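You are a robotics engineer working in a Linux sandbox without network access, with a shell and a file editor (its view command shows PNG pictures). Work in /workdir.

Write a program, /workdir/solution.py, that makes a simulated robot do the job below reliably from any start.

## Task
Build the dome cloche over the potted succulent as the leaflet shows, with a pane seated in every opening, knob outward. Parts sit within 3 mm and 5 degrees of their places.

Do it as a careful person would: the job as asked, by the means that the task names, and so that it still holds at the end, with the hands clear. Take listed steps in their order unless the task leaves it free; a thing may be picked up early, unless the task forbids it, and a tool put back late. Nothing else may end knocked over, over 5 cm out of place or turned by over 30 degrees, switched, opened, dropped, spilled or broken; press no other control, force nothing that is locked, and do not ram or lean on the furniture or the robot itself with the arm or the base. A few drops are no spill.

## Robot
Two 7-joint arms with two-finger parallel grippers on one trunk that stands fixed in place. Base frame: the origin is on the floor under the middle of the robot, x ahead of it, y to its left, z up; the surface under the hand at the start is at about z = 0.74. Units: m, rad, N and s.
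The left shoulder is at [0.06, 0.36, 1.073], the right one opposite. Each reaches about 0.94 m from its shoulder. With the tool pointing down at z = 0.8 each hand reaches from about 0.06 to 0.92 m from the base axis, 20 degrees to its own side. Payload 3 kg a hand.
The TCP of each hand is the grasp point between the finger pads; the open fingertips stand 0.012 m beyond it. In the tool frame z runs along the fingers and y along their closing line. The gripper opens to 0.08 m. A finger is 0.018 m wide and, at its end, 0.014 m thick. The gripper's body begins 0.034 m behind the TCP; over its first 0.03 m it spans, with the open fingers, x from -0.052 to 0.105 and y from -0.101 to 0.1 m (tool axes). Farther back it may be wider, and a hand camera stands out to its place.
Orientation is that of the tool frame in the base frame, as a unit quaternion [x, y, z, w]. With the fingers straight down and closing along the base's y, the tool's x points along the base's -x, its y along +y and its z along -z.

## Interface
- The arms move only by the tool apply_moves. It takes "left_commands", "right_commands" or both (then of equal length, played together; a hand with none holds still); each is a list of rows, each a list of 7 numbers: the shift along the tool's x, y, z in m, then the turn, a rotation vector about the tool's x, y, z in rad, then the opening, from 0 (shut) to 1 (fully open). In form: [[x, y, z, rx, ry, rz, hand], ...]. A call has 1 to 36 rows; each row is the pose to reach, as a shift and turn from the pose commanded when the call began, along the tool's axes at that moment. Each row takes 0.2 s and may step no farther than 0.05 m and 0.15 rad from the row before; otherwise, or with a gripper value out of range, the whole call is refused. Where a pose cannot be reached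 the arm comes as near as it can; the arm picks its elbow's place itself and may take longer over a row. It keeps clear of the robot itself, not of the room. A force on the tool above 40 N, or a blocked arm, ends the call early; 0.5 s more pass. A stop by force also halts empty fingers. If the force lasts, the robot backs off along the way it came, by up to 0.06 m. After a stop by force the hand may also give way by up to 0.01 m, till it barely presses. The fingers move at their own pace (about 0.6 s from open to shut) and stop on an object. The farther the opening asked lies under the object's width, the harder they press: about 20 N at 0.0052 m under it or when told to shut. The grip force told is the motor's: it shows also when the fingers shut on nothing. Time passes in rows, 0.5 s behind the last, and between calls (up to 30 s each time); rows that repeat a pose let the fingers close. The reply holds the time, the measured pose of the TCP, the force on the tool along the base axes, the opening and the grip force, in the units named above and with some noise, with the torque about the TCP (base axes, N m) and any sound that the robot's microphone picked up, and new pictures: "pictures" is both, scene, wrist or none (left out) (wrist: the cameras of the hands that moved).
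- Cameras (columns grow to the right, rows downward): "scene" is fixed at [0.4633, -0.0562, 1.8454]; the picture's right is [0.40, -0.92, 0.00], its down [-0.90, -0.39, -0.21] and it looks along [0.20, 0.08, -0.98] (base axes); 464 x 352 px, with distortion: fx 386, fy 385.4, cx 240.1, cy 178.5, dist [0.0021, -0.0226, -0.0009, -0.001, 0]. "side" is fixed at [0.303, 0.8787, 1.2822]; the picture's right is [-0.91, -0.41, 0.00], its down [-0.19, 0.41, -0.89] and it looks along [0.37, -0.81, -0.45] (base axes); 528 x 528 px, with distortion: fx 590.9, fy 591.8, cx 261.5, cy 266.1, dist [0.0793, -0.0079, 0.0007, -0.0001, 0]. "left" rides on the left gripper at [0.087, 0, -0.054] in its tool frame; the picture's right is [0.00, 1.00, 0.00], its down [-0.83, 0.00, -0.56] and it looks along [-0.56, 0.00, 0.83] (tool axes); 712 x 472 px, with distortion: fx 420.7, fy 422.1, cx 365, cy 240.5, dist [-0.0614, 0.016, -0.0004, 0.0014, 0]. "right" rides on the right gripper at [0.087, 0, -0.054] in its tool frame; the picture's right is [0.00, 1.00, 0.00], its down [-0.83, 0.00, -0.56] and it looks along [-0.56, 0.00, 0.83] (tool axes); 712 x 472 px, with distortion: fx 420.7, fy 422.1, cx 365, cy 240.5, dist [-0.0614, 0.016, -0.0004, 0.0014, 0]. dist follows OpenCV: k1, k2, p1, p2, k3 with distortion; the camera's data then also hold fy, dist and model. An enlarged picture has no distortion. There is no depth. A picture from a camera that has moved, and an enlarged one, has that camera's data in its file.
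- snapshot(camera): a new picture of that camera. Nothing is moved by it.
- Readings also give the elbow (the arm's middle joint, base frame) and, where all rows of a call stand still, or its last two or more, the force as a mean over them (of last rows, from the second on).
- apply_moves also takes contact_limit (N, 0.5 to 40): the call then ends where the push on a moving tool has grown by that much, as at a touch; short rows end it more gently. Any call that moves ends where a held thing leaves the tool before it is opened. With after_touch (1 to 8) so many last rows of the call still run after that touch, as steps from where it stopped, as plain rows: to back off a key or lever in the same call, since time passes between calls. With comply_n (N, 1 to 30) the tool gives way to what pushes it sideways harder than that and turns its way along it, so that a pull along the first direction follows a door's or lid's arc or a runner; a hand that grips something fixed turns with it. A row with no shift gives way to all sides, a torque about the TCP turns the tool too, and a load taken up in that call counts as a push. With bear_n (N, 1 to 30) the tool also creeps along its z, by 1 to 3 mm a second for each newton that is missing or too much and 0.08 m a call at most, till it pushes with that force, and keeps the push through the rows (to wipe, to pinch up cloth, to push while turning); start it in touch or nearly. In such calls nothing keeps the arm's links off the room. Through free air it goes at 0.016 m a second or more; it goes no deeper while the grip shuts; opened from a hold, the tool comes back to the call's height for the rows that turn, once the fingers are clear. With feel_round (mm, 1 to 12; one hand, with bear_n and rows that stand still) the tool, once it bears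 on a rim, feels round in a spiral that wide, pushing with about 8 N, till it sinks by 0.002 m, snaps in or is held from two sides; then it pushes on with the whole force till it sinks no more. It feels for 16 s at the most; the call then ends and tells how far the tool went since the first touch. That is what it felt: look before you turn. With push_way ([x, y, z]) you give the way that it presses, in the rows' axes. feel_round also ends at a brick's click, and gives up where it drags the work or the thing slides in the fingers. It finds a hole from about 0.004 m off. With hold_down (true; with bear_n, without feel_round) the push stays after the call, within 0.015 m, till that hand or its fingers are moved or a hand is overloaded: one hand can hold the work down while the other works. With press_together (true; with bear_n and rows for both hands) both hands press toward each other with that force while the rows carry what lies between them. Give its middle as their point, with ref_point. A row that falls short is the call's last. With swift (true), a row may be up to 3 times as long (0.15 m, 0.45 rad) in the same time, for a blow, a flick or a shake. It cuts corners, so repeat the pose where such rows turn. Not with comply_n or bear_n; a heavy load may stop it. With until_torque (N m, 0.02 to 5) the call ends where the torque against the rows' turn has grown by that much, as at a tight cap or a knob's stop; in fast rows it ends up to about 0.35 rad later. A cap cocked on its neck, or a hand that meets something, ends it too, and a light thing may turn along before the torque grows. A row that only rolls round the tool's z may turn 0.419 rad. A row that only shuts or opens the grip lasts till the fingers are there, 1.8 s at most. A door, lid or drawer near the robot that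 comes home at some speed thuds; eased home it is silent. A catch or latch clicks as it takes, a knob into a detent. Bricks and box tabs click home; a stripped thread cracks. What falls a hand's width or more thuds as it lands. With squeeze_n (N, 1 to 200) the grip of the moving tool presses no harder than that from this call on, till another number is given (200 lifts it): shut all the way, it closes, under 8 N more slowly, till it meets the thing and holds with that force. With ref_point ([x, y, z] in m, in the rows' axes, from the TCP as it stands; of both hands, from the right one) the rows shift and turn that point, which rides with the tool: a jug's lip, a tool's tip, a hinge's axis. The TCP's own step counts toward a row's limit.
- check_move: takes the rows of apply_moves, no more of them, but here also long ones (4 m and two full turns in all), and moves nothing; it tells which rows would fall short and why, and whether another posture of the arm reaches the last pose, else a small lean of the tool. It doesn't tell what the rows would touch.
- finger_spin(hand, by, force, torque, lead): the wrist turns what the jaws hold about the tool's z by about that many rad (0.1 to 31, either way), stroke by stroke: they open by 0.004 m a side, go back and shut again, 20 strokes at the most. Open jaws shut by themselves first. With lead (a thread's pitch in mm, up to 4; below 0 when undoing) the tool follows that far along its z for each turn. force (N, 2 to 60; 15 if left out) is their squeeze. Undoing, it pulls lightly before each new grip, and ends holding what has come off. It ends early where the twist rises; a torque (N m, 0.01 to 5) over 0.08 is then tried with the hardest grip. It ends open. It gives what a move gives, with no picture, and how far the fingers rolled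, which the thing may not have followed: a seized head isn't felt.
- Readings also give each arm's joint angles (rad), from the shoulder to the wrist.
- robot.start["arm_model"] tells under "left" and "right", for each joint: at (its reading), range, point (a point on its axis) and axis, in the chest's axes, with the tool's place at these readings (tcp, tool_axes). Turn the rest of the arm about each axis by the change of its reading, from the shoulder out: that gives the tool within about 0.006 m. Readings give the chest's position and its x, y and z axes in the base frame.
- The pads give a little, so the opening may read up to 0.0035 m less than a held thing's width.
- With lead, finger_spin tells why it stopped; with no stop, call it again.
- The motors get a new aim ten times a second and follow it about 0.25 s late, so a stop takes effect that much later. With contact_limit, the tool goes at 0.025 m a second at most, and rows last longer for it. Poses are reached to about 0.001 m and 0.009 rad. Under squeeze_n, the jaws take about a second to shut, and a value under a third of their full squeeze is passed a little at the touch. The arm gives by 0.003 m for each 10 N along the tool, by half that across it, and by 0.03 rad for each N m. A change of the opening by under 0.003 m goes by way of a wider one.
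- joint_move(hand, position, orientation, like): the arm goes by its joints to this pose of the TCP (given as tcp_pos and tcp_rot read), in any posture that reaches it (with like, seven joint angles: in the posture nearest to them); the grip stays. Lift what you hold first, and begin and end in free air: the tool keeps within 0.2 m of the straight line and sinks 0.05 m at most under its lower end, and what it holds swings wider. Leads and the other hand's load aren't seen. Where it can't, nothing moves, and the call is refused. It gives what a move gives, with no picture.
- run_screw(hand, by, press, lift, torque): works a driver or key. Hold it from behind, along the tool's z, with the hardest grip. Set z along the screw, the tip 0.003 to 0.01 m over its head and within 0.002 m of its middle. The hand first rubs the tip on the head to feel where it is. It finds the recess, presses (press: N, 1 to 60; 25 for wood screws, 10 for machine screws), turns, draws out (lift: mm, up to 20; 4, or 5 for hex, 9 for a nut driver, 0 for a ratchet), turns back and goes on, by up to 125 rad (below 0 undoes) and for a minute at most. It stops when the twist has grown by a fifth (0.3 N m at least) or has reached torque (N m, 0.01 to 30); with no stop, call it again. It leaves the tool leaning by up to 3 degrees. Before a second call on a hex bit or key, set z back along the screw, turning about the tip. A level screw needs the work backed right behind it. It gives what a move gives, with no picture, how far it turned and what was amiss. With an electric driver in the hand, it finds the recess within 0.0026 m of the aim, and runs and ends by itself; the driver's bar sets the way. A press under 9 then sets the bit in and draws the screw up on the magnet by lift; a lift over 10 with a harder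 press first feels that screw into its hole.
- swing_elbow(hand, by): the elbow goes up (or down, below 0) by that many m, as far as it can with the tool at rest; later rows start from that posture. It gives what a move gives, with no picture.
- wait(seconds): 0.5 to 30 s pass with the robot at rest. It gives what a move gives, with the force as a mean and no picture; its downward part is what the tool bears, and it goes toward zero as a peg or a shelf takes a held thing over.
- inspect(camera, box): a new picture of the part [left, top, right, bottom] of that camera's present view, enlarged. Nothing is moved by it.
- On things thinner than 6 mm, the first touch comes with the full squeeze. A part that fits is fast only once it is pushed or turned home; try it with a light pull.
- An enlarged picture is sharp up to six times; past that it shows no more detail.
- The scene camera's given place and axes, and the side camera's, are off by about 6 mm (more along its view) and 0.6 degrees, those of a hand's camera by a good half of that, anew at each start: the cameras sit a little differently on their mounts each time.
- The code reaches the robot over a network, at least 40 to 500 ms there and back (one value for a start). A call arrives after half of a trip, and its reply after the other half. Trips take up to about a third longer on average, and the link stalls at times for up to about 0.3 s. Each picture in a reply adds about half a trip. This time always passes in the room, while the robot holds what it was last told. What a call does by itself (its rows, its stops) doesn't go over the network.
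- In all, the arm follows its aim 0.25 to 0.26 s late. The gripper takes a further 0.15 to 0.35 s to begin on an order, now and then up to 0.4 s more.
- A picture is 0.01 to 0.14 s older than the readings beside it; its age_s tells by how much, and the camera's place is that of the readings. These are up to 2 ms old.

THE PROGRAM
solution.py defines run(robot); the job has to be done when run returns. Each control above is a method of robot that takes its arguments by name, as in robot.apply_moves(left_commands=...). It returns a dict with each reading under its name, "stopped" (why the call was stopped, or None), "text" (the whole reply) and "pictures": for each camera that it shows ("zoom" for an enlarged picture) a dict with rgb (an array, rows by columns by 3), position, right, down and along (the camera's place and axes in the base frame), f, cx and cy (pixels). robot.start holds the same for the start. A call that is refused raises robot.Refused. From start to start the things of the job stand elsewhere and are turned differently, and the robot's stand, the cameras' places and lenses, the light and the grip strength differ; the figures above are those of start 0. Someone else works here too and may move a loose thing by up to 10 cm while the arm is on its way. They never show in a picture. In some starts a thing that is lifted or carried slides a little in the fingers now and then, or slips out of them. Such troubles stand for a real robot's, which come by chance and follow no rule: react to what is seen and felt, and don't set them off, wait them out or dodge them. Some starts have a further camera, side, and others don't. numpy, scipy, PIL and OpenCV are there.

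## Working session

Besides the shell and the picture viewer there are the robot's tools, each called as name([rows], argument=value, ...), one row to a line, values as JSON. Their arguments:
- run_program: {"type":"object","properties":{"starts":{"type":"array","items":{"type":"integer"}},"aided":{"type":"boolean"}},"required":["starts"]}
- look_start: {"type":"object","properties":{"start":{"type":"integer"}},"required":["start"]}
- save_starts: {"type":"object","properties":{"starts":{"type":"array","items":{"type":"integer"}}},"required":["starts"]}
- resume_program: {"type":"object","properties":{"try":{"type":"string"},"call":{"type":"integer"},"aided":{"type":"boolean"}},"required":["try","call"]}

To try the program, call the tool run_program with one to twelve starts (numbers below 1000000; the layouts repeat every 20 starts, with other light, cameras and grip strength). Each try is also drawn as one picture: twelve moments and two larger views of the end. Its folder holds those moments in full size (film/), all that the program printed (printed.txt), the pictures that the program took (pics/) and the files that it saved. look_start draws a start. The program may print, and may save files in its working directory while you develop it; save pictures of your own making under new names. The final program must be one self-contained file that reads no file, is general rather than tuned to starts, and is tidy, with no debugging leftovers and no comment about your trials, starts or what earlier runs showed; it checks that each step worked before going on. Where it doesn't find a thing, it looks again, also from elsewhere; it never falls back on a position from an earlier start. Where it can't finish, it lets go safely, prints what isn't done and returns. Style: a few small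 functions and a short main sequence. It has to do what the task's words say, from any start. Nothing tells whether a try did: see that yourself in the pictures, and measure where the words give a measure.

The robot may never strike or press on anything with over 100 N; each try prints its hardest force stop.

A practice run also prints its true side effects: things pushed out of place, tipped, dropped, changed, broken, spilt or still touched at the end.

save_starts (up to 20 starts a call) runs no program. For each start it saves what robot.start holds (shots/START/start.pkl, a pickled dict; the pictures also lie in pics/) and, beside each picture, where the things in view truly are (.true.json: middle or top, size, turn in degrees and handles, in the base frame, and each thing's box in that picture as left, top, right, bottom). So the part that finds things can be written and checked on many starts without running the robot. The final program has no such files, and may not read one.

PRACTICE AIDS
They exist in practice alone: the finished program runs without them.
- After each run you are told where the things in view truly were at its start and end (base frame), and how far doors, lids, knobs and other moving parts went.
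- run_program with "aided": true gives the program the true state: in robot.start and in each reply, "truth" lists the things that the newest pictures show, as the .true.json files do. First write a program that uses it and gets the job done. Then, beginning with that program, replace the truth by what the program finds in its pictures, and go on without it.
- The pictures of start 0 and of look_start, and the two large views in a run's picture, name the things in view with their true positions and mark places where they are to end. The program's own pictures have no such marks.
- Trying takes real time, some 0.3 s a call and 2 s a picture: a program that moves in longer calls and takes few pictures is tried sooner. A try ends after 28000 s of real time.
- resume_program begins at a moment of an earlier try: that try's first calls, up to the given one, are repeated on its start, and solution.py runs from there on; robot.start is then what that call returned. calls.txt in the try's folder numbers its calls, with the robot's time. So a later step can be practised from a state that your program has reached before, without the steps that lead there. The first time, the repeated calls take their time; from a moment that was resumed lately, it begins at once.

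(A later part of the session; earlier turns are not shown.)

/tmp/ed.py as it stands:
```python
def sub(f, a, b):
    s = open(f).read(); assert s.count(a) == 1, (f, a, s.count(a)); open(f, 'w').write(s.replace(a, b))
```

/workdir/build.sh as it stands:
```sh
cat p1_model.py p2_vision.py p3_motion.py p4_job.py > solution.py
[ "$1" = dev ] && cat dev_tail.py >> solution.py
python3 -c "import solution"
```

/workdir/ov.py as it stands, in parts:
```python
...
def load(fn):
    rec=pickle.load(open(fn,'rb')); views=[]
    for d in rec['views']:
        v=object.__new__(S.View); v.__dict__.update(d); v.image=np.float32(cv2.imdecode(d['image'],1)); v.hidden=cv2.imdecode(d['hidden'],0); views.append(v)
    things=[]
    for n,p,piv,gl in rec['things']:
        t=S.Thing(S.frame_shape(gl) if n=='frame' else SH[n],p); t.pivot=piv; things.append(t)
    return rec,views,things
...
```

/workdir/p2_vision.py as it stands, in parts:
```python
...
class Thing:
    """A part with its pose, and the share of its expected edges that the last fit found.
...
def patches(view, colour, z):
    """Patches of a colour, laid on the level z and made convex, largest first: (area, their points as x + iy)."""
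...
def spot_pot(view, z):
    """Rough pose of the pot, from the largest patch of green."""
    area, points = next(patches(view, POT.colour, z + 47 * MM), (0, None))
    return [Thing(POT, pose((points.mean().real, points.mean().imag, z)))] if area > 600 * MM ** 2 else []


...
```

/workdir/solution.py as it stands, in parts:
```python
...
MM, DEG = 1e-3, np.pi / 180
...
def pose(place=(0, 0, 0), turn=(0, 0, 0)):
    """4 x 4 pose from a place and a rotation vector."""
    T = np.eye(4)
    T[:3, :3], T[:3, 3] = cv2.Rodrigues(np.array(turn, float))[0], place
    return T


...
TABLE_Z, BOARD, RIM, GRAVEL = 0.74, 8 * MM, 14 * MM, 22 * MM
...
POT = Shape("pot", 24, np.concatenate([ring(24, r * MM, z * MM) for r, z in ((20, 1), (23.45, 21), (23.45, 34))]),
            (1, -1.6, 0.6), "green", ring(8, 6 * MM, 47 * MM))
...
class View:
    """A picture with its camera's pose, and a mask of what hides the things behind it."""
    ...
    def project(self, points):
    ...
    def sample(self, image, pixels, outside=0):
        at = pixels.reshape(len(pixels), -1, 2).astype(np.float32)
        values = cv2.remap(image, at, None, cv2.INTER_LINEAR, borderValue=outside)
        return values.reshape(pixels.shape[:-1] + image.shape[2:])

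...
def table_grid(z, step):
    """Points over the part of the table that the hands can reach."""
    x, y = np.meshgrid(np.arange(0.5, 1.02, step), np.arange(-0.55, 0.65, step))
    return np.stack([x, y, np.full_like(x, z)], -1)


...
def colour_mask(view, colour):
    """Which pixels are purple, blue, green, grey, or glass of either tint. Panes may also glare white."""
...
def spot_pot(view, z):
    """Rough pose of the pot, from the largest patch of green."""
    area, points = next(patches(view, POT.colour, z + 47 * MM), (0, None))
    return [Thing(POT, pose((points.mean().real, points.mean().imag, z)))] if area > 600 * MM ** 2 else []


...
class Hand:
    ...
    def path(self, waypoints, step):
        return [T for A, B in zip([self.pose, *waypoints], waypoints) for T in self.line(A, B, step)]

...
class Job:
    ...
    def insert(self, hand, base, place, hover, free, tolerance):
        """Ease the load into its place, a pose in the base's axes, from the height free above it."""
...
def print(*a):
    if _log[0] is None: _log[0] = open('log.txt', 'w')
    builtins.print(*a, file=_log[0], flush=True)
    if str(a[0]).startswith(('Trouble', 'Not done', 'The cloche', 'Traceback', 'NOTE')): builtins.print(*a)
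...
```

```bash
cd /workdir; grep -n "LOC\|MADE\|Trouble\|ERR\|MOUNT" runs/026_start414/log.txt | grep -v "five\|six-" | head -48 | cut -c1-150; grep -h -c "centre_frame" runs/026*/log.txt | tr '\n' ' '; grep -h "(centre_frame" runs/026*/log.txt | cut -c1-130
```

```text
2:  LOC 1 deck ok s0.99 [768.4 108.3 739.8] y14.7 t0.0 moved [-1.9 -1.4 -0.2] [-0.   0.   2.7] (standing<find)
7:  MOUNT 2 [-2.7 -1.4 -0.6] [-3.6 -1.4 -0. ] [768.6 104.4 740. ] y14.7 t0.0 [0.98]
15:  MOUNT 10 [-0.9 -0.  -2. ] [ 1.5  1.5 -1. ] [ 636.8 -179.2  748. ] y8.2 t0.0 [0.93, 0.99, 1.0, 1.0, 0.96, 1.0]
17:  LOC 11 pot ok s0.59 [ 880.6 -105.9  748.7] y-6.0 t0.0 moved [1.1 1.3 0.7] [ 0. -0. -6.] (standing<find)
19:  LOC 12 pot ok s0.95 [ 879.7 -106.7  747.4] y-0.0 t0.0 moved [-0.9 -0.8 -1.3] [ 0. -0. -0.] (pick<place_pot)
26:  LOC 13 pot ok s1.00 [767.8  49.5 776.4] y-0.0 t0.0 moved [-0.5 -0.7  0.1] [-0.  0. -0.] (measure<insert)
27:  LOC 14 deck ok s1.00 [769.1 104.3 740. ] y14.8 t0.1 moved [ 0.5 -0.2  0. ] [-0.  -0.   0.1] (measure<insert)
28:  ERR [ -1.  -54.8  22.3] [0.  0.  0.2]
33:  LOC 15 pot ok s1.00 [769.5 104.8 754. ] y-0.2 t0.1 moved [ 0.4  0.5 -0. ] [-0. -0. -0.] (place_pot<attempt)
36:  LOC 16 fram ok s0.58 [769.  388.7 740. ] y25.0 t0.0 moved [0.2 2.9 0. ] [ 0. -0.  1.] (standing<find)
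38:  LOC 17 fram ok s0.81 [768.9 388.3 739.9] y25.0 t0.0 moved [-0.2 -0.3 -0.1] [ 0. -0.  0.] (pick<place_frame)
44:  LOC 18 fram ok s0.82 [768.2 103.6 789.4] y14.9 t0.1 moved [-0.2 -0.4  0. ] [-0.1 -0.1 -0.1] (measure<insert)
45:Trouble: the deck is not where it was
55:  LOC 19 fram ok s0.61 [769.6 386.6 740.2] y25.2 t0.0 moved [-0.1  1.4  0.2] [-0.  -0.   0.3] (find_fallen<start_over)
56:  LOC 20 fram ok s0.61 [769.6 386.7 740.2] y25.2 t0.0 moved [0. 0. 0.] [ 0. -0.  0.] (find_fallen<start_over)
58:  LOC 21 deck ok s0.99 [768.2 105.  740.8] y14.7 t0.0 moved [-1.5  1.3  0.8] [-0.  -0.   2.7] (standing<find)
60:  LOC 22 deck ok s0.98 [768.5 104.3 740. ] y14.8 t0.0 moved [ 0.1 -0.7  0. ] [-0.   0.   0.1] (find_deck<place_pot)
65:  MADE 23 pot s0.78 [769.  100.7 754.8] y-90.9 t7.8 truth ([0.77, 0.105, 0.782], 0)
68:  LOC 24 fram ok s0.57 [769.5 386.5 739.5] y25.2 t0.0 moved [-0.3  0.7 -0.5] [-0.   0.   1.2] (standing<find)
70:  LOC 25 fram ok s0.80 [769.7 386.4 739.7] y25.2 t0.0 moved [ 0.1 -0.2  0.2] [0. 0. 0.] (pick<place_frame)
76:  LOC 26 fram ok s0.81 [766.4 104.2 790. ] y15.0 t0.2 moved [-0.2 -1.4  0.3] [ 0.1  0.  -0.1] (measure<insert)
77:Trouble: the deck is not where it was
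87:  LOC 27 fram ok s0.61 [771.5 386.2 739.8] y25.5 t0.0 moved [ 0.3  0.3 -0.2] [-0.   0.   0.1] (find_fallen<start_over)
88:  LOC 28 fram ok s0.61 [771.4 386.1 739.9] y25.5 t0.0 moved [-0. -0.  0.] [-0.  0.  0.] (find_fallen<start_over)
90:  LOC 29 deck ok s0.99 [768.1 105.3 740.7] y14.7 t0.0 moved [-1.6  1.7  0.7] [-0.   0.   2.7] (standing<find)
92:  LOC 30 deck ok s0.99 [768.5 104.3 740. ] y14.8 t0.0 moved [ 0.2 -1.   0. ] [-0.  0.  0.] (find_deck<place_pot)
97:  MADE 31 pot s0.78 [768.9 105.  754.4] y-19.3 t1.3 truth ([0.77, 0.105, 0.782], 0)
100:  LOC 32 fram ok s0.58 [771.8 386.1 740. ] y25.5 t0.0 moved [ 1.7 -0.6 -0. ] [-0.  -0.   1.5] (standing<find)
102:  LOC 33 fram ok s0.80 [771.5 386.2 739.9] y25.5 t0.0 moved [-0.2  0.1 -0.1] [-0. -0.  0.] (pick<place_frame)
108:  LOC 34 fram ok s0.75 [768.6 103.  788.3] y14.0 t0.2 moved [-0.4 -1.2  0.1] [0.  0.  0.4] (measure<insert)
109:Trouble: the deck is not where it was
119:  LOC 35 fram ok s0.62 [771.5 386.5 740. ] y25.5 t0.0 moved [-0.   0.6  0. ] [-0. -0.  0.] (find_fallen<start_over)
120:  LOC 36 fram ok s0.62 [771.5 386.5 740. ] y25.5 t0.0 moved [-0.  0.  0.] [ 0.  0. -0.] (find_fallen<start_over)
122:  LOC 37 deck ok s0.99 [768.2 105.1 740.9] y14.8 t0.0 moved [-1.6  1.5  0.9] [-0.   0.   2.8] (standing<find)
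124:  LOC 38 deck ok s1.00 [768.8 104.3 740. ] y14.8 t0.0 moved [ 0.4 -0.9  0. ] [-0.  -0.   0.1] (find_deck<place_pot)
129:  MADE 39 pot s0.78 [768.3 102.1 754. ] y41.0 t6.0 truth ([0.77, 0.105, 0.782], 0)
132:  LOC 40 fram ok s0.58 [771.6 386.5 740.2] y25.5 t0.0 moved [ 1.6 -0.2  0.2] [ 0.  -0.   1.5] (standing<find)
134:  LOC 41 fram ok s0.80 [771.7 386.6 740. ] y25.5 t0.0 moved [ 0.1  0.  -0.2] [ 0. -0.  0.] (pick<place_frame)
140:  LOC 42 fram ok s0.83 [769.  104.6 789.5] y14.9 t0.1 moved [-0.4  0.8  0.2] [ 0.   0.1 -0.2] (measure<insert)
141:  ERR [ 0.3  0.3 35.5] [0.1 0.1 0.1]
144:  LOC 43 fram ok s0.83 [769.9 104.4 753.7] y14.9 t0.1 moved [ 0.1  0.1 -0.1] [ 0.  -0.1 -0.1] (measure<insert)
145:  ERR [ 1.1 -0.2 -0.3] [-0.   0.1  0.1]
148:  LOC 44 fram ok s0.82 [769.7 104.2 753.9] y14.9 t0.1 moved [-0.3 -0.1  0.2] [-0.1 -0.  -0. ] (place_frame<attempt)
150:  LOC 45 fram ok s0.80 [769.5 104.4 754. ] y14.9 t0.0 moved [-0.1  0.1 -0. ] [ 0.  0. -0.] (pick<turn_deck)
159:  LOC 46 fram ok s0.82 [766.9 108.6 754. ] y33.5 t0.0 moved [-0.8  2.5 -0. ] [0.  0.  1.5] (turn_deck<glaze)
172:  LOC 55 fram ok s0.77 [767.6 108.7 753.7] y33.4 t0.1 moved [ 0.6 -0.3 -0.2] [-0.1  0.  -0.1] (measure<insert)
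173:  ERR [ 0.6  1.6 26.5] [ 0.2 -0.1  0.3]
177:  LOC 57 fram ok s0.82 [768.6 109.4 753.7] y33.3 t0.1 moved [ 1.2 -0.  -0. ] [ 0.   0.1 -0.1] (measure<insert)
16 8 24 8 8 8 8 8   LOC 140 fram ok s0.67 [766.4 126.  753.9] y9.3 t0.3 moved [ 0.6 -0.3  0. ] [ 0.   0.  -0.2] (centre_frame<glaze)
  LOC 142 fram ok s0.64 [766.7 125.8 753.9] y9.5 t0.3 moved [ 0.4 -0.6 -0. ] [ 0.  -0.  -0.3] (centre_frame<glaze)
  LOC 142 fram ok s0.76 [764.  121.5 754. ] y16.7 t0.2 moved [-0.2 -0.4 -0. ] [ 0.   0.  -0.1] (centre_frame<glaze)
  LOC 161 fram ok s0.77 [763.9 121.8 753.9] y12.2 t0.1 moved [-0.9  0.8  0. ] [-0.  -0.  -0.3] (centre_frame<glaze)
  LOC 163 fram ok s0.69 [763.6 121.4 753.5] y12.2 t0.2 moved [-0.6  0.2  0. ] [-0.   0.  -0.3] (centre_frame<glaze)
  LOC 165 fram ok s0.76 [763.7 121.7 753.8] y12.5 t0.0 moved [-0.5  0.1  0. ] [-0.  -0.   0.1] (centre_frame<glaze)
  LOC 137 fram ok s0.80 [764.5 126.7 753.8] y21.5 t0.0 moved [-0.3 -0.2  0. ] [0.  0.  0.2] (centre_frame<glaze)
  LOC 136 fram ok s0.74 [767.1 125.9 753.8] y20.5 t0.2 moved [ 0.5 -0.7  0. ] [ 0.  -0.   0.3] (centre_frame<glaze)
  LOC 158 fram ok s0.67 [765.9 125.5 753.9] y11.7 t0.3 moved [ 0.4 -0.3 -0. ] [ 0. -0.  0.] (centre_frame<glaze)
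  LOC 147 fram ok s0.72 [766.5 125.9 754.2] y18.5 t0.4 moved [ 0.9 -0.3  0. ] [-0.  -0.   0.1] (centre_frame<glaze)
  LOC 142 fram ok s0.63 [764.6 126.1 755. ] y8.4 t0.2 moved [ 0.3  0.3 -0. ] [-0.  0. -0.] (centre_frame<glaze)
```

```bash
cd /workdir && cat ov.py | head -30; cat > t_there.py <<'EOF'
import pickle, glob, sys, numpy as np, cv2
import solution as S
from solution import *
def mk(d):
    v = View.__new__(View); v.__dict__.update(d); v.image = np.float32(cv2.imdecode(d['image'], 1)); v.hidden = cv2.imdecode(d['hidden'], 0); return v
rows = []
for f in sorted(glob.glob('runs/0[12][1368]_*/fit0[0-6]*.pkl')):
    r = pickle.load(open(f, 'rb'))
    if r.get('who', '').startswith('measure') and r['things'][0][0] == 'frame' and 'place_frame' in r['who']:
        t = {u['name']: u for u in r['truth']}
        if 'potted succulent' not in t: continue
        c = np.array(t['potted succulent']['centre']); v = mk(r['views'][0])
        if abs(c[2] - .782) > .002: continue
        grid = table_grid(TABLE_Z + RIM + 47 * MM, MM)
        m = v.sample(colour_mask(v, 'green'), v.project(grid)) > .5
        pts = grid[m][:, :2]; near = pts[np.linalg.norm(pts - c[:2], axis=1) < .04]
        ps = spot_pot(v, TABLE_Z + RIM)
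        hull = cv2.convexHull(np.float32(near / MM)) if len(near) else None
        mid = np.array(cv2.minEnclosingCircle(hull)[0]) if len(near) else np.zeros(2)
        rows.append((f[5:-4], r['after'][0][2, 3], np.linalg.norm(ps[0].pose[:2, 3] - c[:2]) / MM if ps else 99, len(pts), len(near), np.linalg.norm(near.mean(0) - c[:2]) / MM, np.linalg.norm(mid - c[:2] / MM)))
a = np.array([r[1:] for r in rows]); print(len(a)); np.set_printoptions(precision=1, suppress=True)
print('pct 0,50,90,100: spot', np.percentile(a[:, 1], [0, 50, 90, 100]), 'all', np.percentile(a[:, 2], [0, 50, 90, 100]), 'near', np.percentile(a[:, 3], [0, 50, 90, 100]), 'mean', np.percentile(a[:, 4], [0, 50, 90, 100]), 'circle', np.percentile(a[:, 5], [0, 50, 90, 100]))
for r in rows:
    if r[2] > 7: print(r[0], np.array(r[1:]))
EOF
python3 t_there.py; python3 ov.py v/a.png 2 0.7 26.414:18,42
```

```text
"""ov.py out.png cols scale run/fitNNN.pkl ... : overlay before (red) / after (green)"""
import sys, pickle, numpy as np, cv2
import solution as S
SH={s.name:s for s in (S.FRAME,S.DECK,S.POT,*S.PANE.values())}
def load(fn):
    rec=pickle.load(open(fn,'rb')); views=[]
    for d in rec['views']:
        v=object.__new__(S.View); v.__dict__.update(d); v.image=np.float32(cv2.imdecode(d['image'],1)); v.hidden=cv2.imdecode(d['hidden'],0); views.append(v)
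    things=[]
    for n,p,piv,gl in rec['things']:
        t=S.Thing(S.frame_shape(gl) if n=='frame' else SH[n],p); t.pivot=piv; things.append(t)
    return rec,views,things
def draw(im,v,t,col,k=1):
    pts,_=S.edge_pieces(v,t)
    for p in v.project(pts) if len(pts) else []:
        cv2.line(im,tuple(np.int32(((p[0]+.5)*k-.5)*16)),tuple(np.int32(((p[-1]+.5)*k-.5)*16)),col,1,cv2.LINE_AA,4)
def base(v,k=1):
    im=np.uint8(np.clip(v.image,0,255)).copy(); 
    im=cv2.resize(im,None,fx=k,fy=k,interpolation=cv2.INTER_CUBIC if k>1 else cv2.INTER_AREA)
    c,_=cv2.findContours(cv2.resize(v.hidden,None,fx=k,fy=k),cv2.RETR_LIST,cv2.CHAIN_APPROX_SIMPLE); cv2.drawContours(im,c,-1,(255,255,0),1)
    return im
def sheet(ims,cols,out):
    h=max(i.shape[0] for i in ims); w=max(i.shape[1] for i in ims); rows=-(-len(ims)//cols)
    o=np.zeros((rows*h,cols*w,3),np.uint8)
    for n,i in enumerate(ims): o[n//cols*h:n//cols*h+i.shape[0],n%cols*w:n%cols*w+i.shape[1]]=i
    cv2.imwrite(out,o[...,::-1])
def files(args):
    import glob
    for a in args:
        r,ns=a.split(':'); d=glob.glob('runs/%03d_start%s'%(int(r.split('.')[0]),(r.split('.')+['*'])[1]))[0]
```

View /workdir/v/a.png

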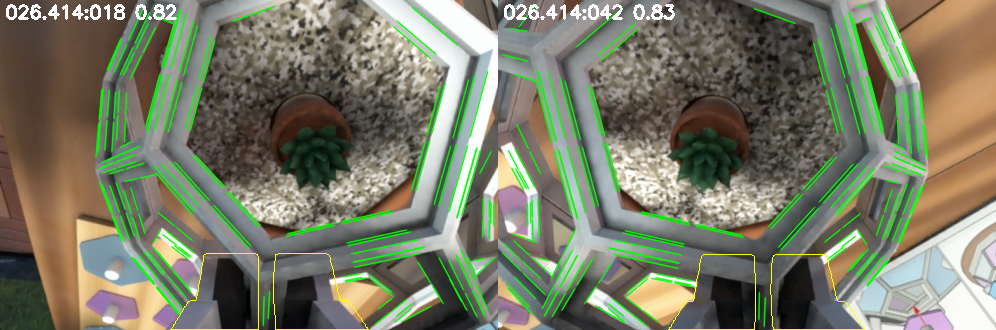

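```bash
cd /workdir && ls -la t_there.py && python3 t_there.py 2>&1 | tail -20; echo rc $?
```

```text
-rw-r--r-- 1 agent agent 1743 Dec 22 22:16 t_there.py
rc 0
```

```bash
cd /workdir && (python3 -u t_there.py; echo "rc $?") 2>&1 | tail; grep -n "^def print\|_log\b" solution.py | head -3; cat log.txt | cut -c1-260 | head -20
```

```text
rc 0
1228:_log = [None]
1229:def print(*a):
1230:    if _log[0] is None: _log[0] = open('log.txt', 'w')
95
pct 0,50,90,100: spot [  0.2   1.4   4.  295.8] all [ 645.   977.  1149.4 4219. ] near [ 645.  967. 1004. 1015.] mean [0.1 1.4 3.8 5.4] circle [0.  1.  2.1 2.5]
026_start414/fit018 [   0.8  295.2 3759.   970.     1.2    1.1]
026_start414/fit026 [   0.8  295.8 4219.   969.     1.2    0.7]
026_start414/fit034 [   0.8  292.7 3754.   966.     1.2    1.1]
```

```bash
cd /workdir && cat > /tmp/e3.py <<'EOF'
import sys; sys.path.insert(0,'/tmp')
from ed import sub
sub('p2_vision.py', '''    """Rough pose of the pot, from the largest patch of green."""
    area, points = next(patches(view, POT.colour, z + 47 * MM), (0, None))
    return [Thing(POT, pose((points.mean().real, points.mean().imag, z)))] if area > 600 * MM ** 2 else []
''', '''    """Rough poses that the pot may have, from the patches of green, largest first."""
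    middles = [points.mean() for area, points in patches(view, POT.colour, z + 47 * MM) if area > 600 * MM ** 2]
    return [Thing(POT, pose((middle.real, middle.imag, z))) for middle in middles]
''')
EOF
python3 /tmp/e3.py && sh build.sh && sed -i 's/np.linalg.norm(ps\[0\].pose\[:2, 3\] - c\[:2\]) \/ MM if ps/min(np.linalg.norm(p.pose[:2, 3] - c[:2]) for p in ps) \/ MM if ps/' t_there.py && python3 t_there.py; rm -f log.txt; cp solution.py old/final_candidate2.py; awk 'length>120' solution.py | wc -l; grep -n "truth\|open(\|pickle\|DROPS" solution.py; grep -n "#" solution.py | grep -v "# ---"
```

```text
95
pct 0,50,90,100: spot [0.2 1.3 3.6 5.3] all [ 645.   977.  1149.4 4219. ] near [ 645.  967. 1004. 1015.] mean [0.1 1.4 3.8 5.4] circle [0.  1.  2.1 2.5]
0
120:STRUT = 46 * MM                          # the frame is the cap of a truncated icosahedron
122:PLAY = 1.2 * DEG                         # how far the frame can turn either way on the deck
146:# Openings as (number of sides, pose in the frame): lower ring, upper ring, top.
208:# How far a pose may be from its guess: along, then about, the x, y and z of the thing's pivot.
571:DOWN = np.diag([-1.0, 1, -1, 1])         # fingers down, camera toward the robot
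749:STATION = np.array([0.765, 0.125])       # where both arms work best on the deck
750:SERVE = 176 * DEG                        # the way an opening should face for the right hand
1096:        height = max(31 * MM, TABLE_Z + GRAVEL + 17 * MM - pot.pose[2, 3])      # the fingertips clear the gravel
```

run_program(starts=[428,429,430,431,432,433,434,435,436,437,438,439])

```text
start 428: the program ran to its end; ended at 686 s after 305 calls; force stops 0; side effects: none; picture: runs/027_start428/film.png
truly, at the start (base frame, m): cloche deck middle [0.778, 0.097, 0.751], turned -95.0 degrees; dome frame middle [0.761, 0.387, 0.792], turned -71.0 degrees; potted succulent middle [0.874, -0.106, 0.776], turned 90.0 degrees; five-sided pane middle [0.716, -0.197, 0.757], turned 90.0 degrees; six-sided pane middle [0.637, -0.106, 0.757], turned 127.0 degrees; six-sided pane middle [0.637, -0.284, 0.757], turned 114.0 degrees; six-sided pane middle [0.795, -0.195, 0.757], turned 123.0 degrees; six-sided pane middle [0.874, -0.284, 0.757], turned 120.0 degrees; six-sided pane middle [0.716, -0.284, 0.757], turned 127.0 degrees; five-sided pane middle [0.636, -0.197, 0.757], turned 84.0 degrees; five-sided pane middle [0.716, -0.108, 0.757], turned 93.0 degrees; five-sided pane middle [0.795, -0.108, 0.757], turned 90.0 degrees; five-sided pane middle [0.795, -0.286, 0.757], turned 97.0 degrees; five-sided pane middle [0.873, -0.197, 0.757], turned 84.0 degrees; dome pane board middle [0.755, -0.195, 0.744], turned -90.0 degrees
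truly, at the end (base frame, m): cloche deck middle [0.766, 0.124, 0.751], turned -98.0 degrees; dome frame middle [0.767, 0.127, 0.806], turned -98.0 degrees; potted succulent middle [0.766, 0.123, 0.782], turned 84.0 degrees; five-sided pane middle [0.864, 0.143, 0.8], turned -72.0 degrees; six-sided pane middle [0.826, 0.094, 0.837], turned -91.0 degrees; six-sided pane middle [0.757, 0.057, 0.837], turned -163.0 degrees; six-sided pane middle [0.735, 0.182, 0.837], turned 53.0 degrees; six-sided pane middle [0.7, 0.111, 0.837], turned 125.0 degrees; six-sided pane middle [0.812, 0.172, 0.837], turned -19.0 degrees; five-sided pane middle [0.675, 0.165, 0.8], turned 72.0 degrees; five-sided pane middle [0.778, 0.223, 0.8], turned 0.0 degrees; five-sided pane middle [0.699, 0.049, 0.8], turned 144.0 degrees; five-sided pane middle [0.815, 0.036, 0.8], turned -144.0 degrees; five-sided pane middle [0.768, 0.122, 0.862], turned 118.0 degrees; dome pane board middle [0.755, -0.195, 0.744], turned -90.0 degrees
Trouble: the fingers missed the six-sided pane
The cloche is built.

start 429: the program ran to its end; ended at 655 s after 296 calls; force stops 0; side effects: none; picture: runs/027_start429/film.png
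truly, at the start (base frame, m): cloche deck middle [0.741, 0.142, 0.751], turned -90.0 degrees; dome frame middle [0.769, 0.401, 0.792], turned -92.0 degrees; potted succulent middle [0.884, -0.115, 0.776], turned 82.0 degrees; five-sided pane middle [0.714, -0.184, 0.757], turned 82.0 degrees; six-sided pane middle [0.649, -0.083, 0.757], turned 119.0 degrees; six-sided pane middle [0.624, -0.259, 0.757], turned 106.0 degrees; six-sided pane middle [0.793, -0.193, 0.757], turned 115.0 degrees; six-sided pane middle [0.859, -0.292, 0.757], turned 112.0 degrees; six-sided pane middle [0.702, -0.27, 0.757], turned 119.0 degrees; five-sided pane middle [0.636, -0.173, 0.757], turned 76.0 degrees; five-sided pane middle [0.727, -0.096, 0.757], turned 85.0 degrees; five-sided pane middle [0.805, -0.107, 0.757], turned 82.0 degrees; five-sided pane middle [0.781, -0.283, 0.757], turned 89.0 degrees; five-sided pane middle [0.871, -0.206, 0.757], turned 76.0 degrees; dome pane board middle [0.754, -0.187, 0.744], turned -98.0 degrees
truly, at the end (base frame, m): cloche deck middle [0.765, 0.125, 0.751], turned -90.0 degrees; dome frame middle [0.765, 0.129, 0.806], turned -90.0 degrees; potted succulent middle [0.765, 0.125, 0.782], turned 85.0 degrees; five-sided pane middle [0.859, 0.158, 0.8], turned -64.0 degrees; six-sided pane middle [0.765, 0.058, 0.837], turned -155.0 degrees; six-sided pane middle [0.828, 0.105, 0.837], turned -83.0 degrees; six-sided pane middle [0.726, 0.179, 0.837], turned 61.0 degrees; six-sided pane middle [0.701, 0.105, 0.837], turned 133.0 degrees; six-sided pane middle [0.804, 0.179, 0.837], turned -11.0 degrees; five-sided pane middle [0.669, 0.153, 0.8], turned 80.0 degrees; five-sided pane middle [0.762, 0.225, 0.8], turned 8.0 degrees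; five-sided pane middle [0.709, 0.042, 0.8], turned 152.0 degrees; five-sided pane middle [0.826, 0.046, 0.8], turned -136.0 degrees; five-sided pane middle [0.766, 0.123, 0.862], turned 126.0 degrees; dome pane board middle [0.754, -0.187, 0.744], turned -98.0 degrees
The cloche is built.

start 430: the program ran to its end; ended at 681 s after 312 calls; force stops 0; side effects: none; picture: runs/027_start430/film.png
truly, at the start (base frame, m): cloche deck middle [0.769, 0.108, 0.751], turned -102.0 degrees; dome frame middle [0.771, 0.387, 0.792], turned -95.0 degrees; potted succulent middle [0.874, -0.106, 0.776], turned 90.0 degrees; five-sided pane middle [0.716, -0.197, 0.757], turned 90.0 degrees; six-sided pane middle [0.637, -0.106, 0.757], turned 127.0 degrees; six-sided pane middle [0.637, -0.284, 0.757], turned 114.0 degrees; six-sided pane middle [0.795, -0.195, 0.757], turned 123.0 degrees; six-sided pane middle [0.874, -0.284, 0.757], turned 120.0 degrees; six-sided pane middle [0.716, -0.284, 0.757], turned 127.0 degrees; five-sided pane middle [0.636, -0.197, 0.757], turned 84.0 degrees; five-sided pane middle [0.716, -0.108, 0.757], turned 93.0 degrees; five-sided pane middle [0.795, -0.108, 0.757], turned 90.0 degrees; five-sided pane middle [0.795, -0.286, 0.757], turned 97.0 degrees; five-sided pane middle [0.873, -0.197, 0.757], turned 84.0 degrees; dome pane board middle [0.755, -0.195, 0.744], turned -90.0 degrees
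truly, at the end (base frame, m): cloche deck middle [0.765, 0.125, 0.751], turned -99.0 degrees; dome frame middle [0.767, 0.13, 0.806], turned -99.0 degrees; potted succulent middle [0.766, 0.125, 0.782], turned 98.0 degrees; five-sided pane middle [0.864, 0.144, 0.8], turned -73.0 degrees; six-sided pane middle [0.825, 0.095, 0.837], turned -93.0 degrees; six-sided pane middle [0.755, 0.06, 0.837], turned -165.0 degrees; six-sided pane middle [0.736, 0.186, 0.837], turned 51.0 degrees; six-sided pane middle [0.7, 0.116, 0.837], turned 123.0 degrees; six-sided pane middle [0.813, 0.173, 0.837], turned -21.0 degrees; five-sided pane middle [0.676, 0.169, 0.8], turned 71.0 degrees; five-sided pane middle [0.779, 0.225, 0.8], turned -1.0 degrees; five-sided pane middle [0.697, 0.054, 0.8], turned 143.0 degrees; five-sided pane middle [0.813, 0.038, 0.8], turned -145.0 degrees; five-sided pane middle [0.767, 0.124, 0.862], turned 116.0 degrees; dome pane board middle [0.755, -0.195, 0.744], turned -90.0 degrees
Trouble: the five-sided pane is not seated
The cloche is built.

start 431: the program ran to its end; ended at 635 s after 287 calls; force stops 0; side effects: none; picture: runs/027_start431/film.png
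truly, at the start (base frame, m): cloche deck middle [0.753, 0.116, 0.751], turned -76.0 degrees; dome frame middle [0.731, 0.391, 0.792], turned -87.0 degrees; potted succulent middle [0.874, -0.106, 0.776], turned 90.0 degrees; five-sided pane middle [0.716, -0.197, 0.757], turned 90.0 degrees; six-sided pane middle [0.637, -0.106, 0.757], turned 127.0 degrees; six-sided pane middle [0.637, -0.284, 0.757], turned 114.0 degrees; six-sided pane middle [0.795, -0.195, 0.757], turned 123.0 degrees; six-sided pane middle [0.874, -0.284, 0.757], turned 120.0 degrees; six-sided pane middle [0.716, -0.284, 0.757], turned 127.0 degrees; five-sided pane middle [0.636, -0.197, 0.757], turned 84.0 degrees; five-sided pane middle [0.716, -0.108, 0.757], turned 93.0 degrees; five-sided pane middle [0.795, -0.108, 0.757], turned 90.0 degrees; five-sided pane middle [0.795, -0.286, 0.757], turned 97.0 degrees; five-sided pane middle [0.873, -0.197, 0.757], turned 84.0 degrees; dome pane board middle [0.755, -0.195, 0.744], turned -90.0 degrees
truly, at the end (base frame, m): cloche deck middle [0.765, 0.127, 0.751], turned -88.0 degrees; dome frame middle [0.766, 0.13, 0.806], turned -88.0 degrees; potted succulent middle [0.766, 0.127, 0.782], turned 79.0 degrees; five-sided pane middle [0.859, 0.163, 0.8], turned -62.0 degrees; six-sided pane middle [0.831, 0.108, 0.837], turned -81.0 degrees; six-sided pane middle [0.769, 0.06, 0.837], turned -153.0 degrees; six-sided pane middle [0.725, 0.179, 0.837], turned 63.0 degrees; six-sided pane middle [0.704, 0.103, 0.837], turned 135.0 degrees; six-sided pane middle [0.803, 0.182, 0.837], turned -9.0 degrees; five-sided pane middle [0.669, 0.151, 0.8], turned 82.0 degrees; five-sided pane middle [0.76, 0.226, 0.8], turned 10.0 degrees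; five-sided pane middle [0.713, 0.042, 0.8], turned 154.0 degrees; five-sided pane middle [0.83, 0.049, 0.8], turned -134.0 degrees; five-sided pane middle [0.768, 0.125, 0.862], turned 128.0 degrees; dome pane board middle [0.755, -0.195, 0.744], turned -90.0 degrees
The cloche is built.

start 432: the program ran to its end; ended at 715 s after 305 calls; force stops 0; side effects: none; picture: runs/027_start432/film.png
truly, at the start (base frame, m): cloche deck middle [0.745, 0.108, 0.751], turned -103.0 degrees; dome frame middle [0.762, 0.379, 0.792], turned -92.0 degrees; potted succulent middle [0.874, -0.106, 0.776], turned 90.0 degrees; five-sided pane middle [0.716, -0.197, 0.757], turned 90.0 degrees; six-sided pane middle [0.637, -0.106, 0.757], turned 127.0 degrees; six-sided pane middle [0.637, -0.284, 0.757], turned 114.0 degrees; six-sided pane middle [0.795, -0.195, 0.757], turned 123.0 degrees; six-sided pane middle [0.874, -0.284, 0.757], turned 120.0 degrees; six-sided pane middle [0.716, -0.284, 0.757], turned 127.0 degrees; five-sided pane middle [0.636, -0.197, 0.757], turned 84.0 degrees; five-sided pane middle [0.716, -0.108, 0.757], turned 93.0 degrees; five-sided pane middle [0.795, -0.108, 0.757], turned 90.0 degrees; five-sided pane middle [0.795, -0.286, 0.757], turned 97.0 degrees; five-sided pane middle [0.873, -0.197, 0.757], turned 84.0 degrees; dome pane board middle [0.755, -0.195, 0.744], turned -90.0 degrees
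truly, at the end (base frame, m): cloche deck middle [0.766, 0.127, 0.751], turned -103.0 degrees; dome frame middle [0.767, 0.131, 0.806], turned -102.0 degrees; potted succulent middle [0.766, 0.127, 0.782], turned 93.0 degrees; five-sided pane middle [0.865, 0.14, 0.8], turned -76.0 degrees; six-sided pane middle [0.824, 0.094, 0.837], turned -95.0 degrees; six-sided pane middle [0.752, 0.062, 0.837], turned -167.0 degrees; six-sided pane middle [0.739, 0.188, 0.837], turned 49.0 degrees; six-sided pane middle [0.7, 0.121, 0.837], turned 121.0 degrees; six-sided pane middle [0.816, 0.172, 0.837], turned -23.0 degrees; five-sided pane middle [0.678, 0.176, 0.8], turned 68.0 degrees; five-sided pane middle [0.785, 0.226, 0.8], turned -4.0 degrees; five-sided pane middle [0.693, 0.058, 0.8], turned 140.0 degrees; five-sided pane middle [0.809, 0.037, 0.8], turned -148.0 degrees; five-sided pane middle [0.767, 0.126, 0.862], turned 114.0 degrees; dome pane board middle [0.755, -0.195, 0.744], turned -90.0 degrees
The cloche is built.

start 433: the program ran to its end; ended at 784 s after 327 calls; force stops 0; side effects: none; picture: runs/027_start433/film.png
truly, at the start (base frame, m): cloche deck middle [0.751, 0.09, 0.751], turned -89.0 degrees; dome frame middle [0.753, 0.397, 0.792], turned -72.0 degrees; potted succulent middle [0.874, -0.106, 0.776], turned 90.0 degrees; five-sided pane middle [0.716, -0.197, 0.757], turned 90.0 degrees; six-sided pane middle [0.637, -0.106, 0.757], turned 127.0 degrees; six-sided pane middle [0.637, -0.284, 0.757], turned 114.0 degrees; six-sided pane middle [0.795, -0.195, 0.757], turned 123.0 degrees; six-sided pane middle [0.874, -0.284, 0.757], turned 120.0 degrees; six-sided pane middle [0.716, -0.284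, 0.757], turned 127.0 degrees; five-sided pane middle [0.636, -0.197, 0.757], turned 84.0 degrees; five-sided pane middle [0.716, -0.108, 0.757], turned 93.0 degrees; five-sided pane middle [0.795, -0.108, 0.757], turned 90.0 degrees; five-sided pane middle [0.795, -0.286, 0.757], turned 97.0 degrees; five-sided pane middle [0.873, -0.197, 0.757], turned 84.0 degrees; dome pane board middle [0.755, -0.195, 0.744], turned -90.0 degrees
truly, at the end (base frame, m): cloche deck middle [0.765, 0.124, 0.751], turned -86.0 degrees; dome frame middle [0.765, 0.128, 0.806], turned -86.0 degrees; potted succulent middle [0.764, 0.124, 0.782], turned 96.0 degrees; five-sided pane middle [0.756, 0.224, 0.8], turned 12.0 degrees; six-sided pane middle [0.83, 0.108, 0.837], turned -80.0 degrees; six-sided pane middle [0.769, 0.058, 0.837], turned -152.0 degrees; six-sided pane middle [0.722, 0.176, 0.837], turned 64.0 degrees; six-sided pane middle [0.703, 0.1, 0.837], turned 136.0 degrees; six-sided pane middle [0.8, 0.181, 0.837], turned -8.0 degrees; five-sided pane middle [0.667, 0.147, 0.8], turned 84.0 degrees; five-sided pane middle [0.857, 0.164, 0.8], turned -60.0 degrees; five-sided pane middle [0.713, 0.039, 0.8], turned 156.0 degrees; five-sided pane middle [0.831, 0.05, 0.8], turned -132.0 degrees; five-sided pane middle [0.766, 0.123, 0.862], turned 130.0 degrees; dome pane board middle [0.755, -0.195, 0.744], turned -90.0 degrees
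Trouble: the pot is not where it was
Trouble: the frame is not seen in the fingers
The cloche is built.

start 434: the program ran to its end; ended at 616 s after 289 calls; force stops 0; side effects: none; picture: runs/027_start434/film.png
truly, at the start (base frame, m): cloche deck middle [0.769, 0.105, 0.751], turned -93.0 degrees; dome frame middle [0.769, 0.393, 0.792], turned -83.0 degrees; potted succulent middle [0.88, -0.106, 0.776], turned 86.0 degrees; five-sided pane middle [0.716, -0.187, 0.757], turned 86.0 degrees; six-sided pane middle [0.643, -0.09, 0.757], turned 123.0 degrees; six-sided pane middle [0.631, -0.268, 0.757], turned 110.0 degrees; six-sided pane middle [0.795, -0.19, 0.757], turned 119.0 degrees; six-sided pane middle [0.867, -0.284, 0.757], turned 116.0 degrees; six-sided pane middle [0.71, -0.273, 0.757], turned 123.0 degrees; five-sided pane middle [0.637, -0.181, 0.757], turned 80.0 degrees; five-sided pane middle [0.722, -0.098, 0.757], turned 89.0 degrees; five-sided pane middle [0.801, -0.104, 0.757], turned 86.0 degrees; five-sided pane middle [0.789, -0.281, 0.757], turned 93.0 degrees; five-sided pane middle [0.873, -0.198, 0.757], turned 80.0 degrees; dome pane board middle [0.755, -0.187, 0.744], turned -94.0 degrees
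truly, at the end (base frame, m): cloche deck middle [0.764, 0.127, 0.751], turned -89.0 degrees; dome frame middle [0.765, 0.131, 0.806], turned -89.0 degrees; potted succulent middle [0.765, 0.127, 0.782], turned 87.0 degrees; five-sided pane middle [0.76, 0.228, 0.8], turned 9.0 degrees; six-sided pane middle [0.829, 0.108, 0.837], turned -82.0 degrees; six-sided pane middle [0.766, 0.061, 0.837], turned -154.0 degrees; six-sided pane middle [0.724, 0.181, 0.837], turned 62.0 degrees; six-sided pane middle [0.701, 0.106, 0.837], turned 134.0 degrees; six-sided pane middle [0.803, 0.183, 0.837], turned -10.0 degrees; five-sided pane middle [0.668, 0.155, 0.8], turned 81.0 degrees; five-sided pane middle [0.858, 0.163, 0.8], turned -63.0 degrees; five-sided pane middle [0.709, 0.045, 0.8], turned 153.0 degrees; five-sided pane middle [0.827, 0.049, 0.8], turned -135.0 degrees; five-sided pane middle [0.766, 0.125, 0.862], turned 127.0 degrees; dome pane board middle [0.755, -0.187, 0.744], turned -94.0 degrees
The cloche is built.

start 435: the program ran to its end; ended at 650 s after 293 calls; force stops 0; side effects: none; picture: runs/027_start435/film.png
truly, at the start (base frame, m): cloche deck middle [0.765, 0.112, 0.751], turned -88.0 degrees; dome frame middle [0.728, 0.4, 0.792], turned -94.0 degrees; potted succulent middle [0.881, -0.11, 0.776], turned 86.0 degrees; five-sided pane middle [0.716, -0.19, 0.757], turned 86.0 degrees; six-sided pane middle [0.644, -0.093, 0.757], turned 123.0 degrees; six-sided pane middle [0.632, -0.271, 0.757], turned 110.0 degrees; six-sided pane middle [0.795, -0.193, 0.757], turned 119.0 degrees; six-sided pane middle [0.868, -0.287, 0.757], turned 116.0 degrees; six-sided pane middle [0.71, -0.276, 0.757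], turned 123.0 degrees; five-sided pane middle [0.637, -0.185, 0.757], turned 80.0 degrees; five-sided pane middle [0.723, -0.101, 0.757], turned 89.0 degrees; five-sided pane middle [0.802, -0.107, 0.757], turned 86.0 degrees; five-sided pane middle [0.789, -0.285, 0.757], turned 93.0 degrees; five-sided pane middle [0.874, -0.201, 0.757], turned 80.0 degrees
truly, at the end (base frame, m): cloche deck middle [0.764, 0.126, 0.751], turned -87.0 degrees; dome frame middle [0.765, 0.131, 0.806], turned -87.0 degrees; potted succulent middle [0.764, 0.126, 0.782], turned 91.0 degrees; five-sided pane middle [0.857, 0.165, 0.8], turned -61.0 degrees; six-sided pane middle [0.769, 0.06, 0.837], turned -152.0 degrees; six-sided pane middle [0.829, 0.11, 0.837], turned -80.0 degrees; six-sided pane middle [0.723, 0.179, 0.837], turned 64.0 degrees; six-sided pane middle [0.702, 0.103, 0.837], turned 136.0 degrees; six-sided pane middle [0.801, 0.183, 0.837], turned -8.0 degrees; five-sided pane middle [0.668, 0.151, 0.8], turned 83.0 degrees; five-sided pane middle [0.757, 0.226, 0.8], turned 11.0 degrees; five-sided pane middle [0.712, 0.042, 0.8], turned 155.0 degrees; five-sided pane middle [0.83, 0.051, 0.8], turned -133.0 degrees; five-sided pane middle [0.767, 0.125, 0.862], turned 129.0 degrees; dome pane board middle [0.756, -0.19, 0.744], turned -94.0 degrees
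The cloche is built.

start 436: the program ran to its end; ended at 624 s after 284 calls; force stops 0; side effects: none; picture: runs/027_start436/film.png
truly, at the start (base frame, m): cloche deck middle [0.762, 0.108, 0.751], turned -81.0 degrees; dome frame middle [0.751, 0.397, 0.792], turned -75.0 degrees; potted succulent middle [0.874, -0.106, 0.776], turned 90.0 degrees; five-sided pane middle [0.716, -0.197, 0.757], turned 90.0 degrees; six-sided pane middle [0.637, -0.106, 0.757], turned 127.0 degrees; six-sided pane middle [0.637, -0.284, 0.757], turned 114.0 degrees; six-sided pane middle [0.795, -0.195, 0.757], turned 123.0 degrees; six-sided pane middle [0.874, -0.284, 0.757], turned 120.0 degrees; six-sided pane middle [0.716, -0.284, 0.757], turned 127.0 degrees; five-sided pane middle [0.636, -0.197, 0.757], turned 84.0 degrees; five-sided pane middle [0.716, -0.108, 0.757], turned 93.0 degrees; five-sided pane middle [0.795, -0.108, 0.757], turned 90.0 degrees; five-sided pane middle [0.795, -0.286, 0.757], turned 97.0 degrees; five-sided pane middle [0.873, -0.197, 0.757], turned 84.0 degrees; dome pane board middle [0.755, -0.195, 0.744], turned -90.0 degrees
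truly, at the end (base frame, m): cloche deck middle [0.765, 0.124, 0.751], turned -92.0 degrees; dome frame middle [0.766, 0.128, 0.806], turned -93.0 degrees; potted succulent middle [0.765, 0.124, 0.782], turned 74.0 degrees; five-sided pane middle [0.862, 0.153, 0.8], turned -66.0 degrees; six-sided pane middle [0.828, 0.101, 0.837], turned -86.0 degrees; six-sided pane middle [0.763, 0.057, 0.837], turned -158.0 degrees; six-sided pane middle [0.729, 0.18, 0.837], turned 58.0 degrees; six-sided pane middle [0.701, 0.107, 0.837], turned 130.0 degrees; six-sided pane middle [0.807, 0.176, 0.837], turned -14.0 degrees; five-sided pane middle [0.672, 0.157, 0.8], turned 78.0 degrees; five-sided pane middle [0.768, 0.224, 0.8], turned 6.0 degrees; five-sided pane middle [0.705, 0.045, 0.8], turned 150.0 degrees; five-sided pane middle [0.823, 0.042, 0.8], turned -138.0 degrees; five-sided pane middle [0.768, 0.121, 0.862], turned 123.0 degrees; dome pane board middle [0.755, -0.195, 0.744], turned -90.0 degrees
The cloche is built.

start 437: the program ran to its end; ended at 690 s after 287 calls; force stops 0; side effects: none; picture: runs/027_start437/film.png
truly, at the start (base frame, m): cloche deck middle [0.759, 0.1, 0.751], turned -96.0 degrees; dome frame middle [0.732, 0.391, 0.792], turned -87.0 degrees; potted succulent middle [0.874, -0.106, 0.776], turned 90.0 degrees; five-sided pane middle [0.716, -0.197, 0.757], turned 90.0 degrees; six-sided pane middle [0.637, -0.106, 0.757], turned 127.0 degrees; six-sided pane middle [0.637, -0.284, 0.757], turned 114.0 degrees; six-sided pane middle [0.795, -0.195, 0.757], turned 123.0 degrees; six-sided pane middle [0.874, -0.284, 0.757], turned 120.0 degrees; six-sided pane middle [0.716, -0.284,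 0.757], turned 127.0 degrees; five-sided pane middle [0.636, -0.197, 0.757], turned 84.0 degrees; five-sided pane middle [0.716, -0.108, 0.757], turned 93.0 degrees; five-sided pane middle [0.795, -0.108, 0.757], turned 90.0 degrees; five-sided pane middle [0.795, -0.286, 0.757], turned 97.0 degrees; five-sided pane middle [0.873, -0.197, 0.757], turned 84.0 degrees; cloche leaflet middle [1.04, 0.141, 0.873], turned -86.0 degrees; dome pane board middle [0.755, -0.195, 0.744], turned -90.0 degrees
truly, at the end (base frame, m): cloche deck middle [0.766, 0.126, 0.751], turned -93.0 degrees; dome frame middle [0.766, 0.13, 0.806], turned -94.0 degrees; potted succulent middle [0.766, 0.126, 0.782], turned 89.0 degrees; five-sided pane middle [0.862, 0.153, 0.8], turned -68.0 degrees; six-sided pane middle [0.828, 0.101, 0.837], turned -87.0 degrees; six-sided pane middle [0.762, 0.059, 0.837], turned -159.0 degrees; six-sided pane middle [0.73, 0.182, 0.837], turned 57.0 degrees; six-sided pane middle [0.701, 0.109, 0.837], turned 129.0 degrees; six-sided pane middle [0.808, 0.177, 0.837], turned -15.0 degrees; five-sided pane middle [0.672, 0.16, 0.8], turned 77.0 degrees; five-sided pane middle [0.77, 0.226, 0.8], turned 4.0 degrees; five-sided pane middle [0.704, 0.047, 0.8], turned 148.0 degrees; five-sided pane middle [0.822, 0.043, 0.8], turned -140.0 degrees; five-sided pane middle [0.767, 0.124, 0.862], turned 122.0 degrees; dome pane board middle [0.755, -0.195, 0.744], turned -90.0 degrees
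The cloche is built.

start 438: the program ran to its end; ended at 652 s after 291 calls; force stops 0; side effects: none; picture: runs/027_start438/film.png
truly, at the start (base frame, m): cloche deck middle [0.786, 0.113, 0.751], turned -92.0 degrees; dome frame middle [0.722, 0.378, 0.792], turned -84.0 degrees; potted succulent middle [0.87, -0.083, 0.776], turned 93.0 degrees; five-sided pane middle [0.716, -0.182, 0.757], turned 93.0 degrees; six-sided pane middle [0.633, -0.094, 0.757], turned 130.0 degrees; six-sided pane middle [0.642, -0.272, 0.757], turned 117.0 degrees; six-sided pane middle [0.795, -0.175, 0.757], turned 126.0 degrees; six-sided pane middle [0.878, -0.26, 0.757], turned 123.0 degrees; six-sided pane middle [0.721, -0.268, 0.757], turned 130.0 degrees; five-sided pane middle [0.637, -0.186, 0.757], turned 87.0 degrees; five-sided pane middle [0.712, -0.093, 0.757], turned 96.0 degrees; five-sided pane middle [0.791, -0.089, 0.757], turned 93.0 degrees; five-sided pane middle [0.8, -0.267, 0.757], turned 100.0 degrees; five-sided pane middle [0.874, -0.174, 0.757], turned 87.0 degrees; dome pane board middle [0.756, -0.177, 0.744], turned -87.0 degrees
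truly, at the end (base frame, m): cloche deck middle [0.765, 0.126, 0.751], turned -93.0 degrees; dome frame middle [0.766, 0.129, 0.806], turned -93.0 degrees; potted succulent middle [0.765, 0.126, 0.782], turned 92.0 degrees; five-sided pane middle [0.862, 0.154, 0.8], turned -67.0 degrees; six-sided pane middle [0.828, 0.102, 0.837], turned -86.0 degrees; six-sided pane middle [0.763, 0.059, 0.837], turned -158.0 degrees; six-sided pane middle [0.729, 0.182, 0.837], turned 58.0 degrees; six-sided pane middle [0.701, 0.108, 0.837], turned 130.0 degrees; six-sided pane middle [0.808, 0.178, 0.837], turned -14.0 degrees; five-sided pane middle [0.671, 0.159, 0.8], turned 77.0 degrees; five-sided pane middle [0.768, 0.225, 0.8], turned 5.0 degrees; five-sided pane middle [0.704, 0.048, 0.802], turned -129.0 degrees; five-sided pane middle [0.823, 0.043, 0.8], turned -139.0 degrees; five-sided pane middle [0.767, 0.123, 0.862], turned 123.0 degrees; dome pane board middle [0.756, -0.177, 0.744], turned -87.0 degrees
The cloche is built.

start 439: the program ran to its end; ended at 622 s after 290 calls; force stops 0; side effects: none; picture: runs/027_start439/film.png
truly, at the start (base frame, m): cloche deck middle [0.754, 0.12, 0.751], turned -102.0 degrees; dome frame middle [0.745, 0.399, 0.792], turned -87.0 degrees; potted succulent middle [0.874, -0.106, 0.776], turned 90.0 degrees; five-sided pane middle [0.716, -0.197, 0.757], turned 90.0 degrees; six-sided pane middle [0.637, -0.106, 0.757], turned 127.0 degrees; six-sided pane middle [0.637, -0.284, 0.757], turned 114.0 degrees; six-sided pane middle [0.795, -0.195, 0.757], turned 123.0 degrees; six-sided pane middle [0.874, -0.284, 0.757], turned 120.0 degrees; six-sided pane middle [0.716, -0.284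, 0.757], turned 127.0 degrees; five-sided pane middle [0.636, -0.197, 0.757], turned 84.0 degrees; five-sided pane middle [0.716, -0.108, 0.757], turned 93.0 degrees; five-sided pane middle [0.795, -0.108, 0.757], turned 90.0 degrees; five-sided pane middle [0.795, -0.286, 0.757], turned 97.0 degrees; five-sided pane middle [0.873, -0.197, 0.757], turned 84.0 degrees; dome pane board middle [0.755, -0.195, 0.744], turned -90.0 degrees
truly, at the end (base frame, m): cloche deck middle [0.766, 0.126, 0.751], turned -99.0 degrees; dome frame middle [0.767, 0.13, 0.806], turned -99.0 degrees; potted succulent middle [0.766, 0.125, 0.782], turned 98.0 degrees; five-sided pane middle [0.864, 0.145, 0.8], turned -73.0 degrees; six-sided pane middle [0.826, 0.096, 0.837], turned -92.0 degrees; six-sided pane middle [0.756, 0.06, 0.837], turned -164.0 degrees; six-sided pane middle [0.736, 0.186, 0.837], turned 52.0 degrees; six-sided pane middle [0.7, 0.115, 0.837], turned 124.0 degrees; six-sided pane middle [0.814, 0.173, 0.837], turned -20.0 degrees; five-sided pane middle [0.676, 0.17, 0.8], turned 71.0 degrees; five-sided pane middle [0.779, 0.226, 0.8], turned -1.0 degrees; five-sided pane middle [0.698, 0.053, 0.8], turned 143.0 degrees; five-sided pane middle [0.814, 0.039, 0.8], turned -145.0 degrees; five-sided pane middle [0.767, 0.124, 0.862], turned 117.0 degrees; dome pane board middle [0.755, -0.195, 0.744], turned -90.0 degrees
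The cloche is built.
```

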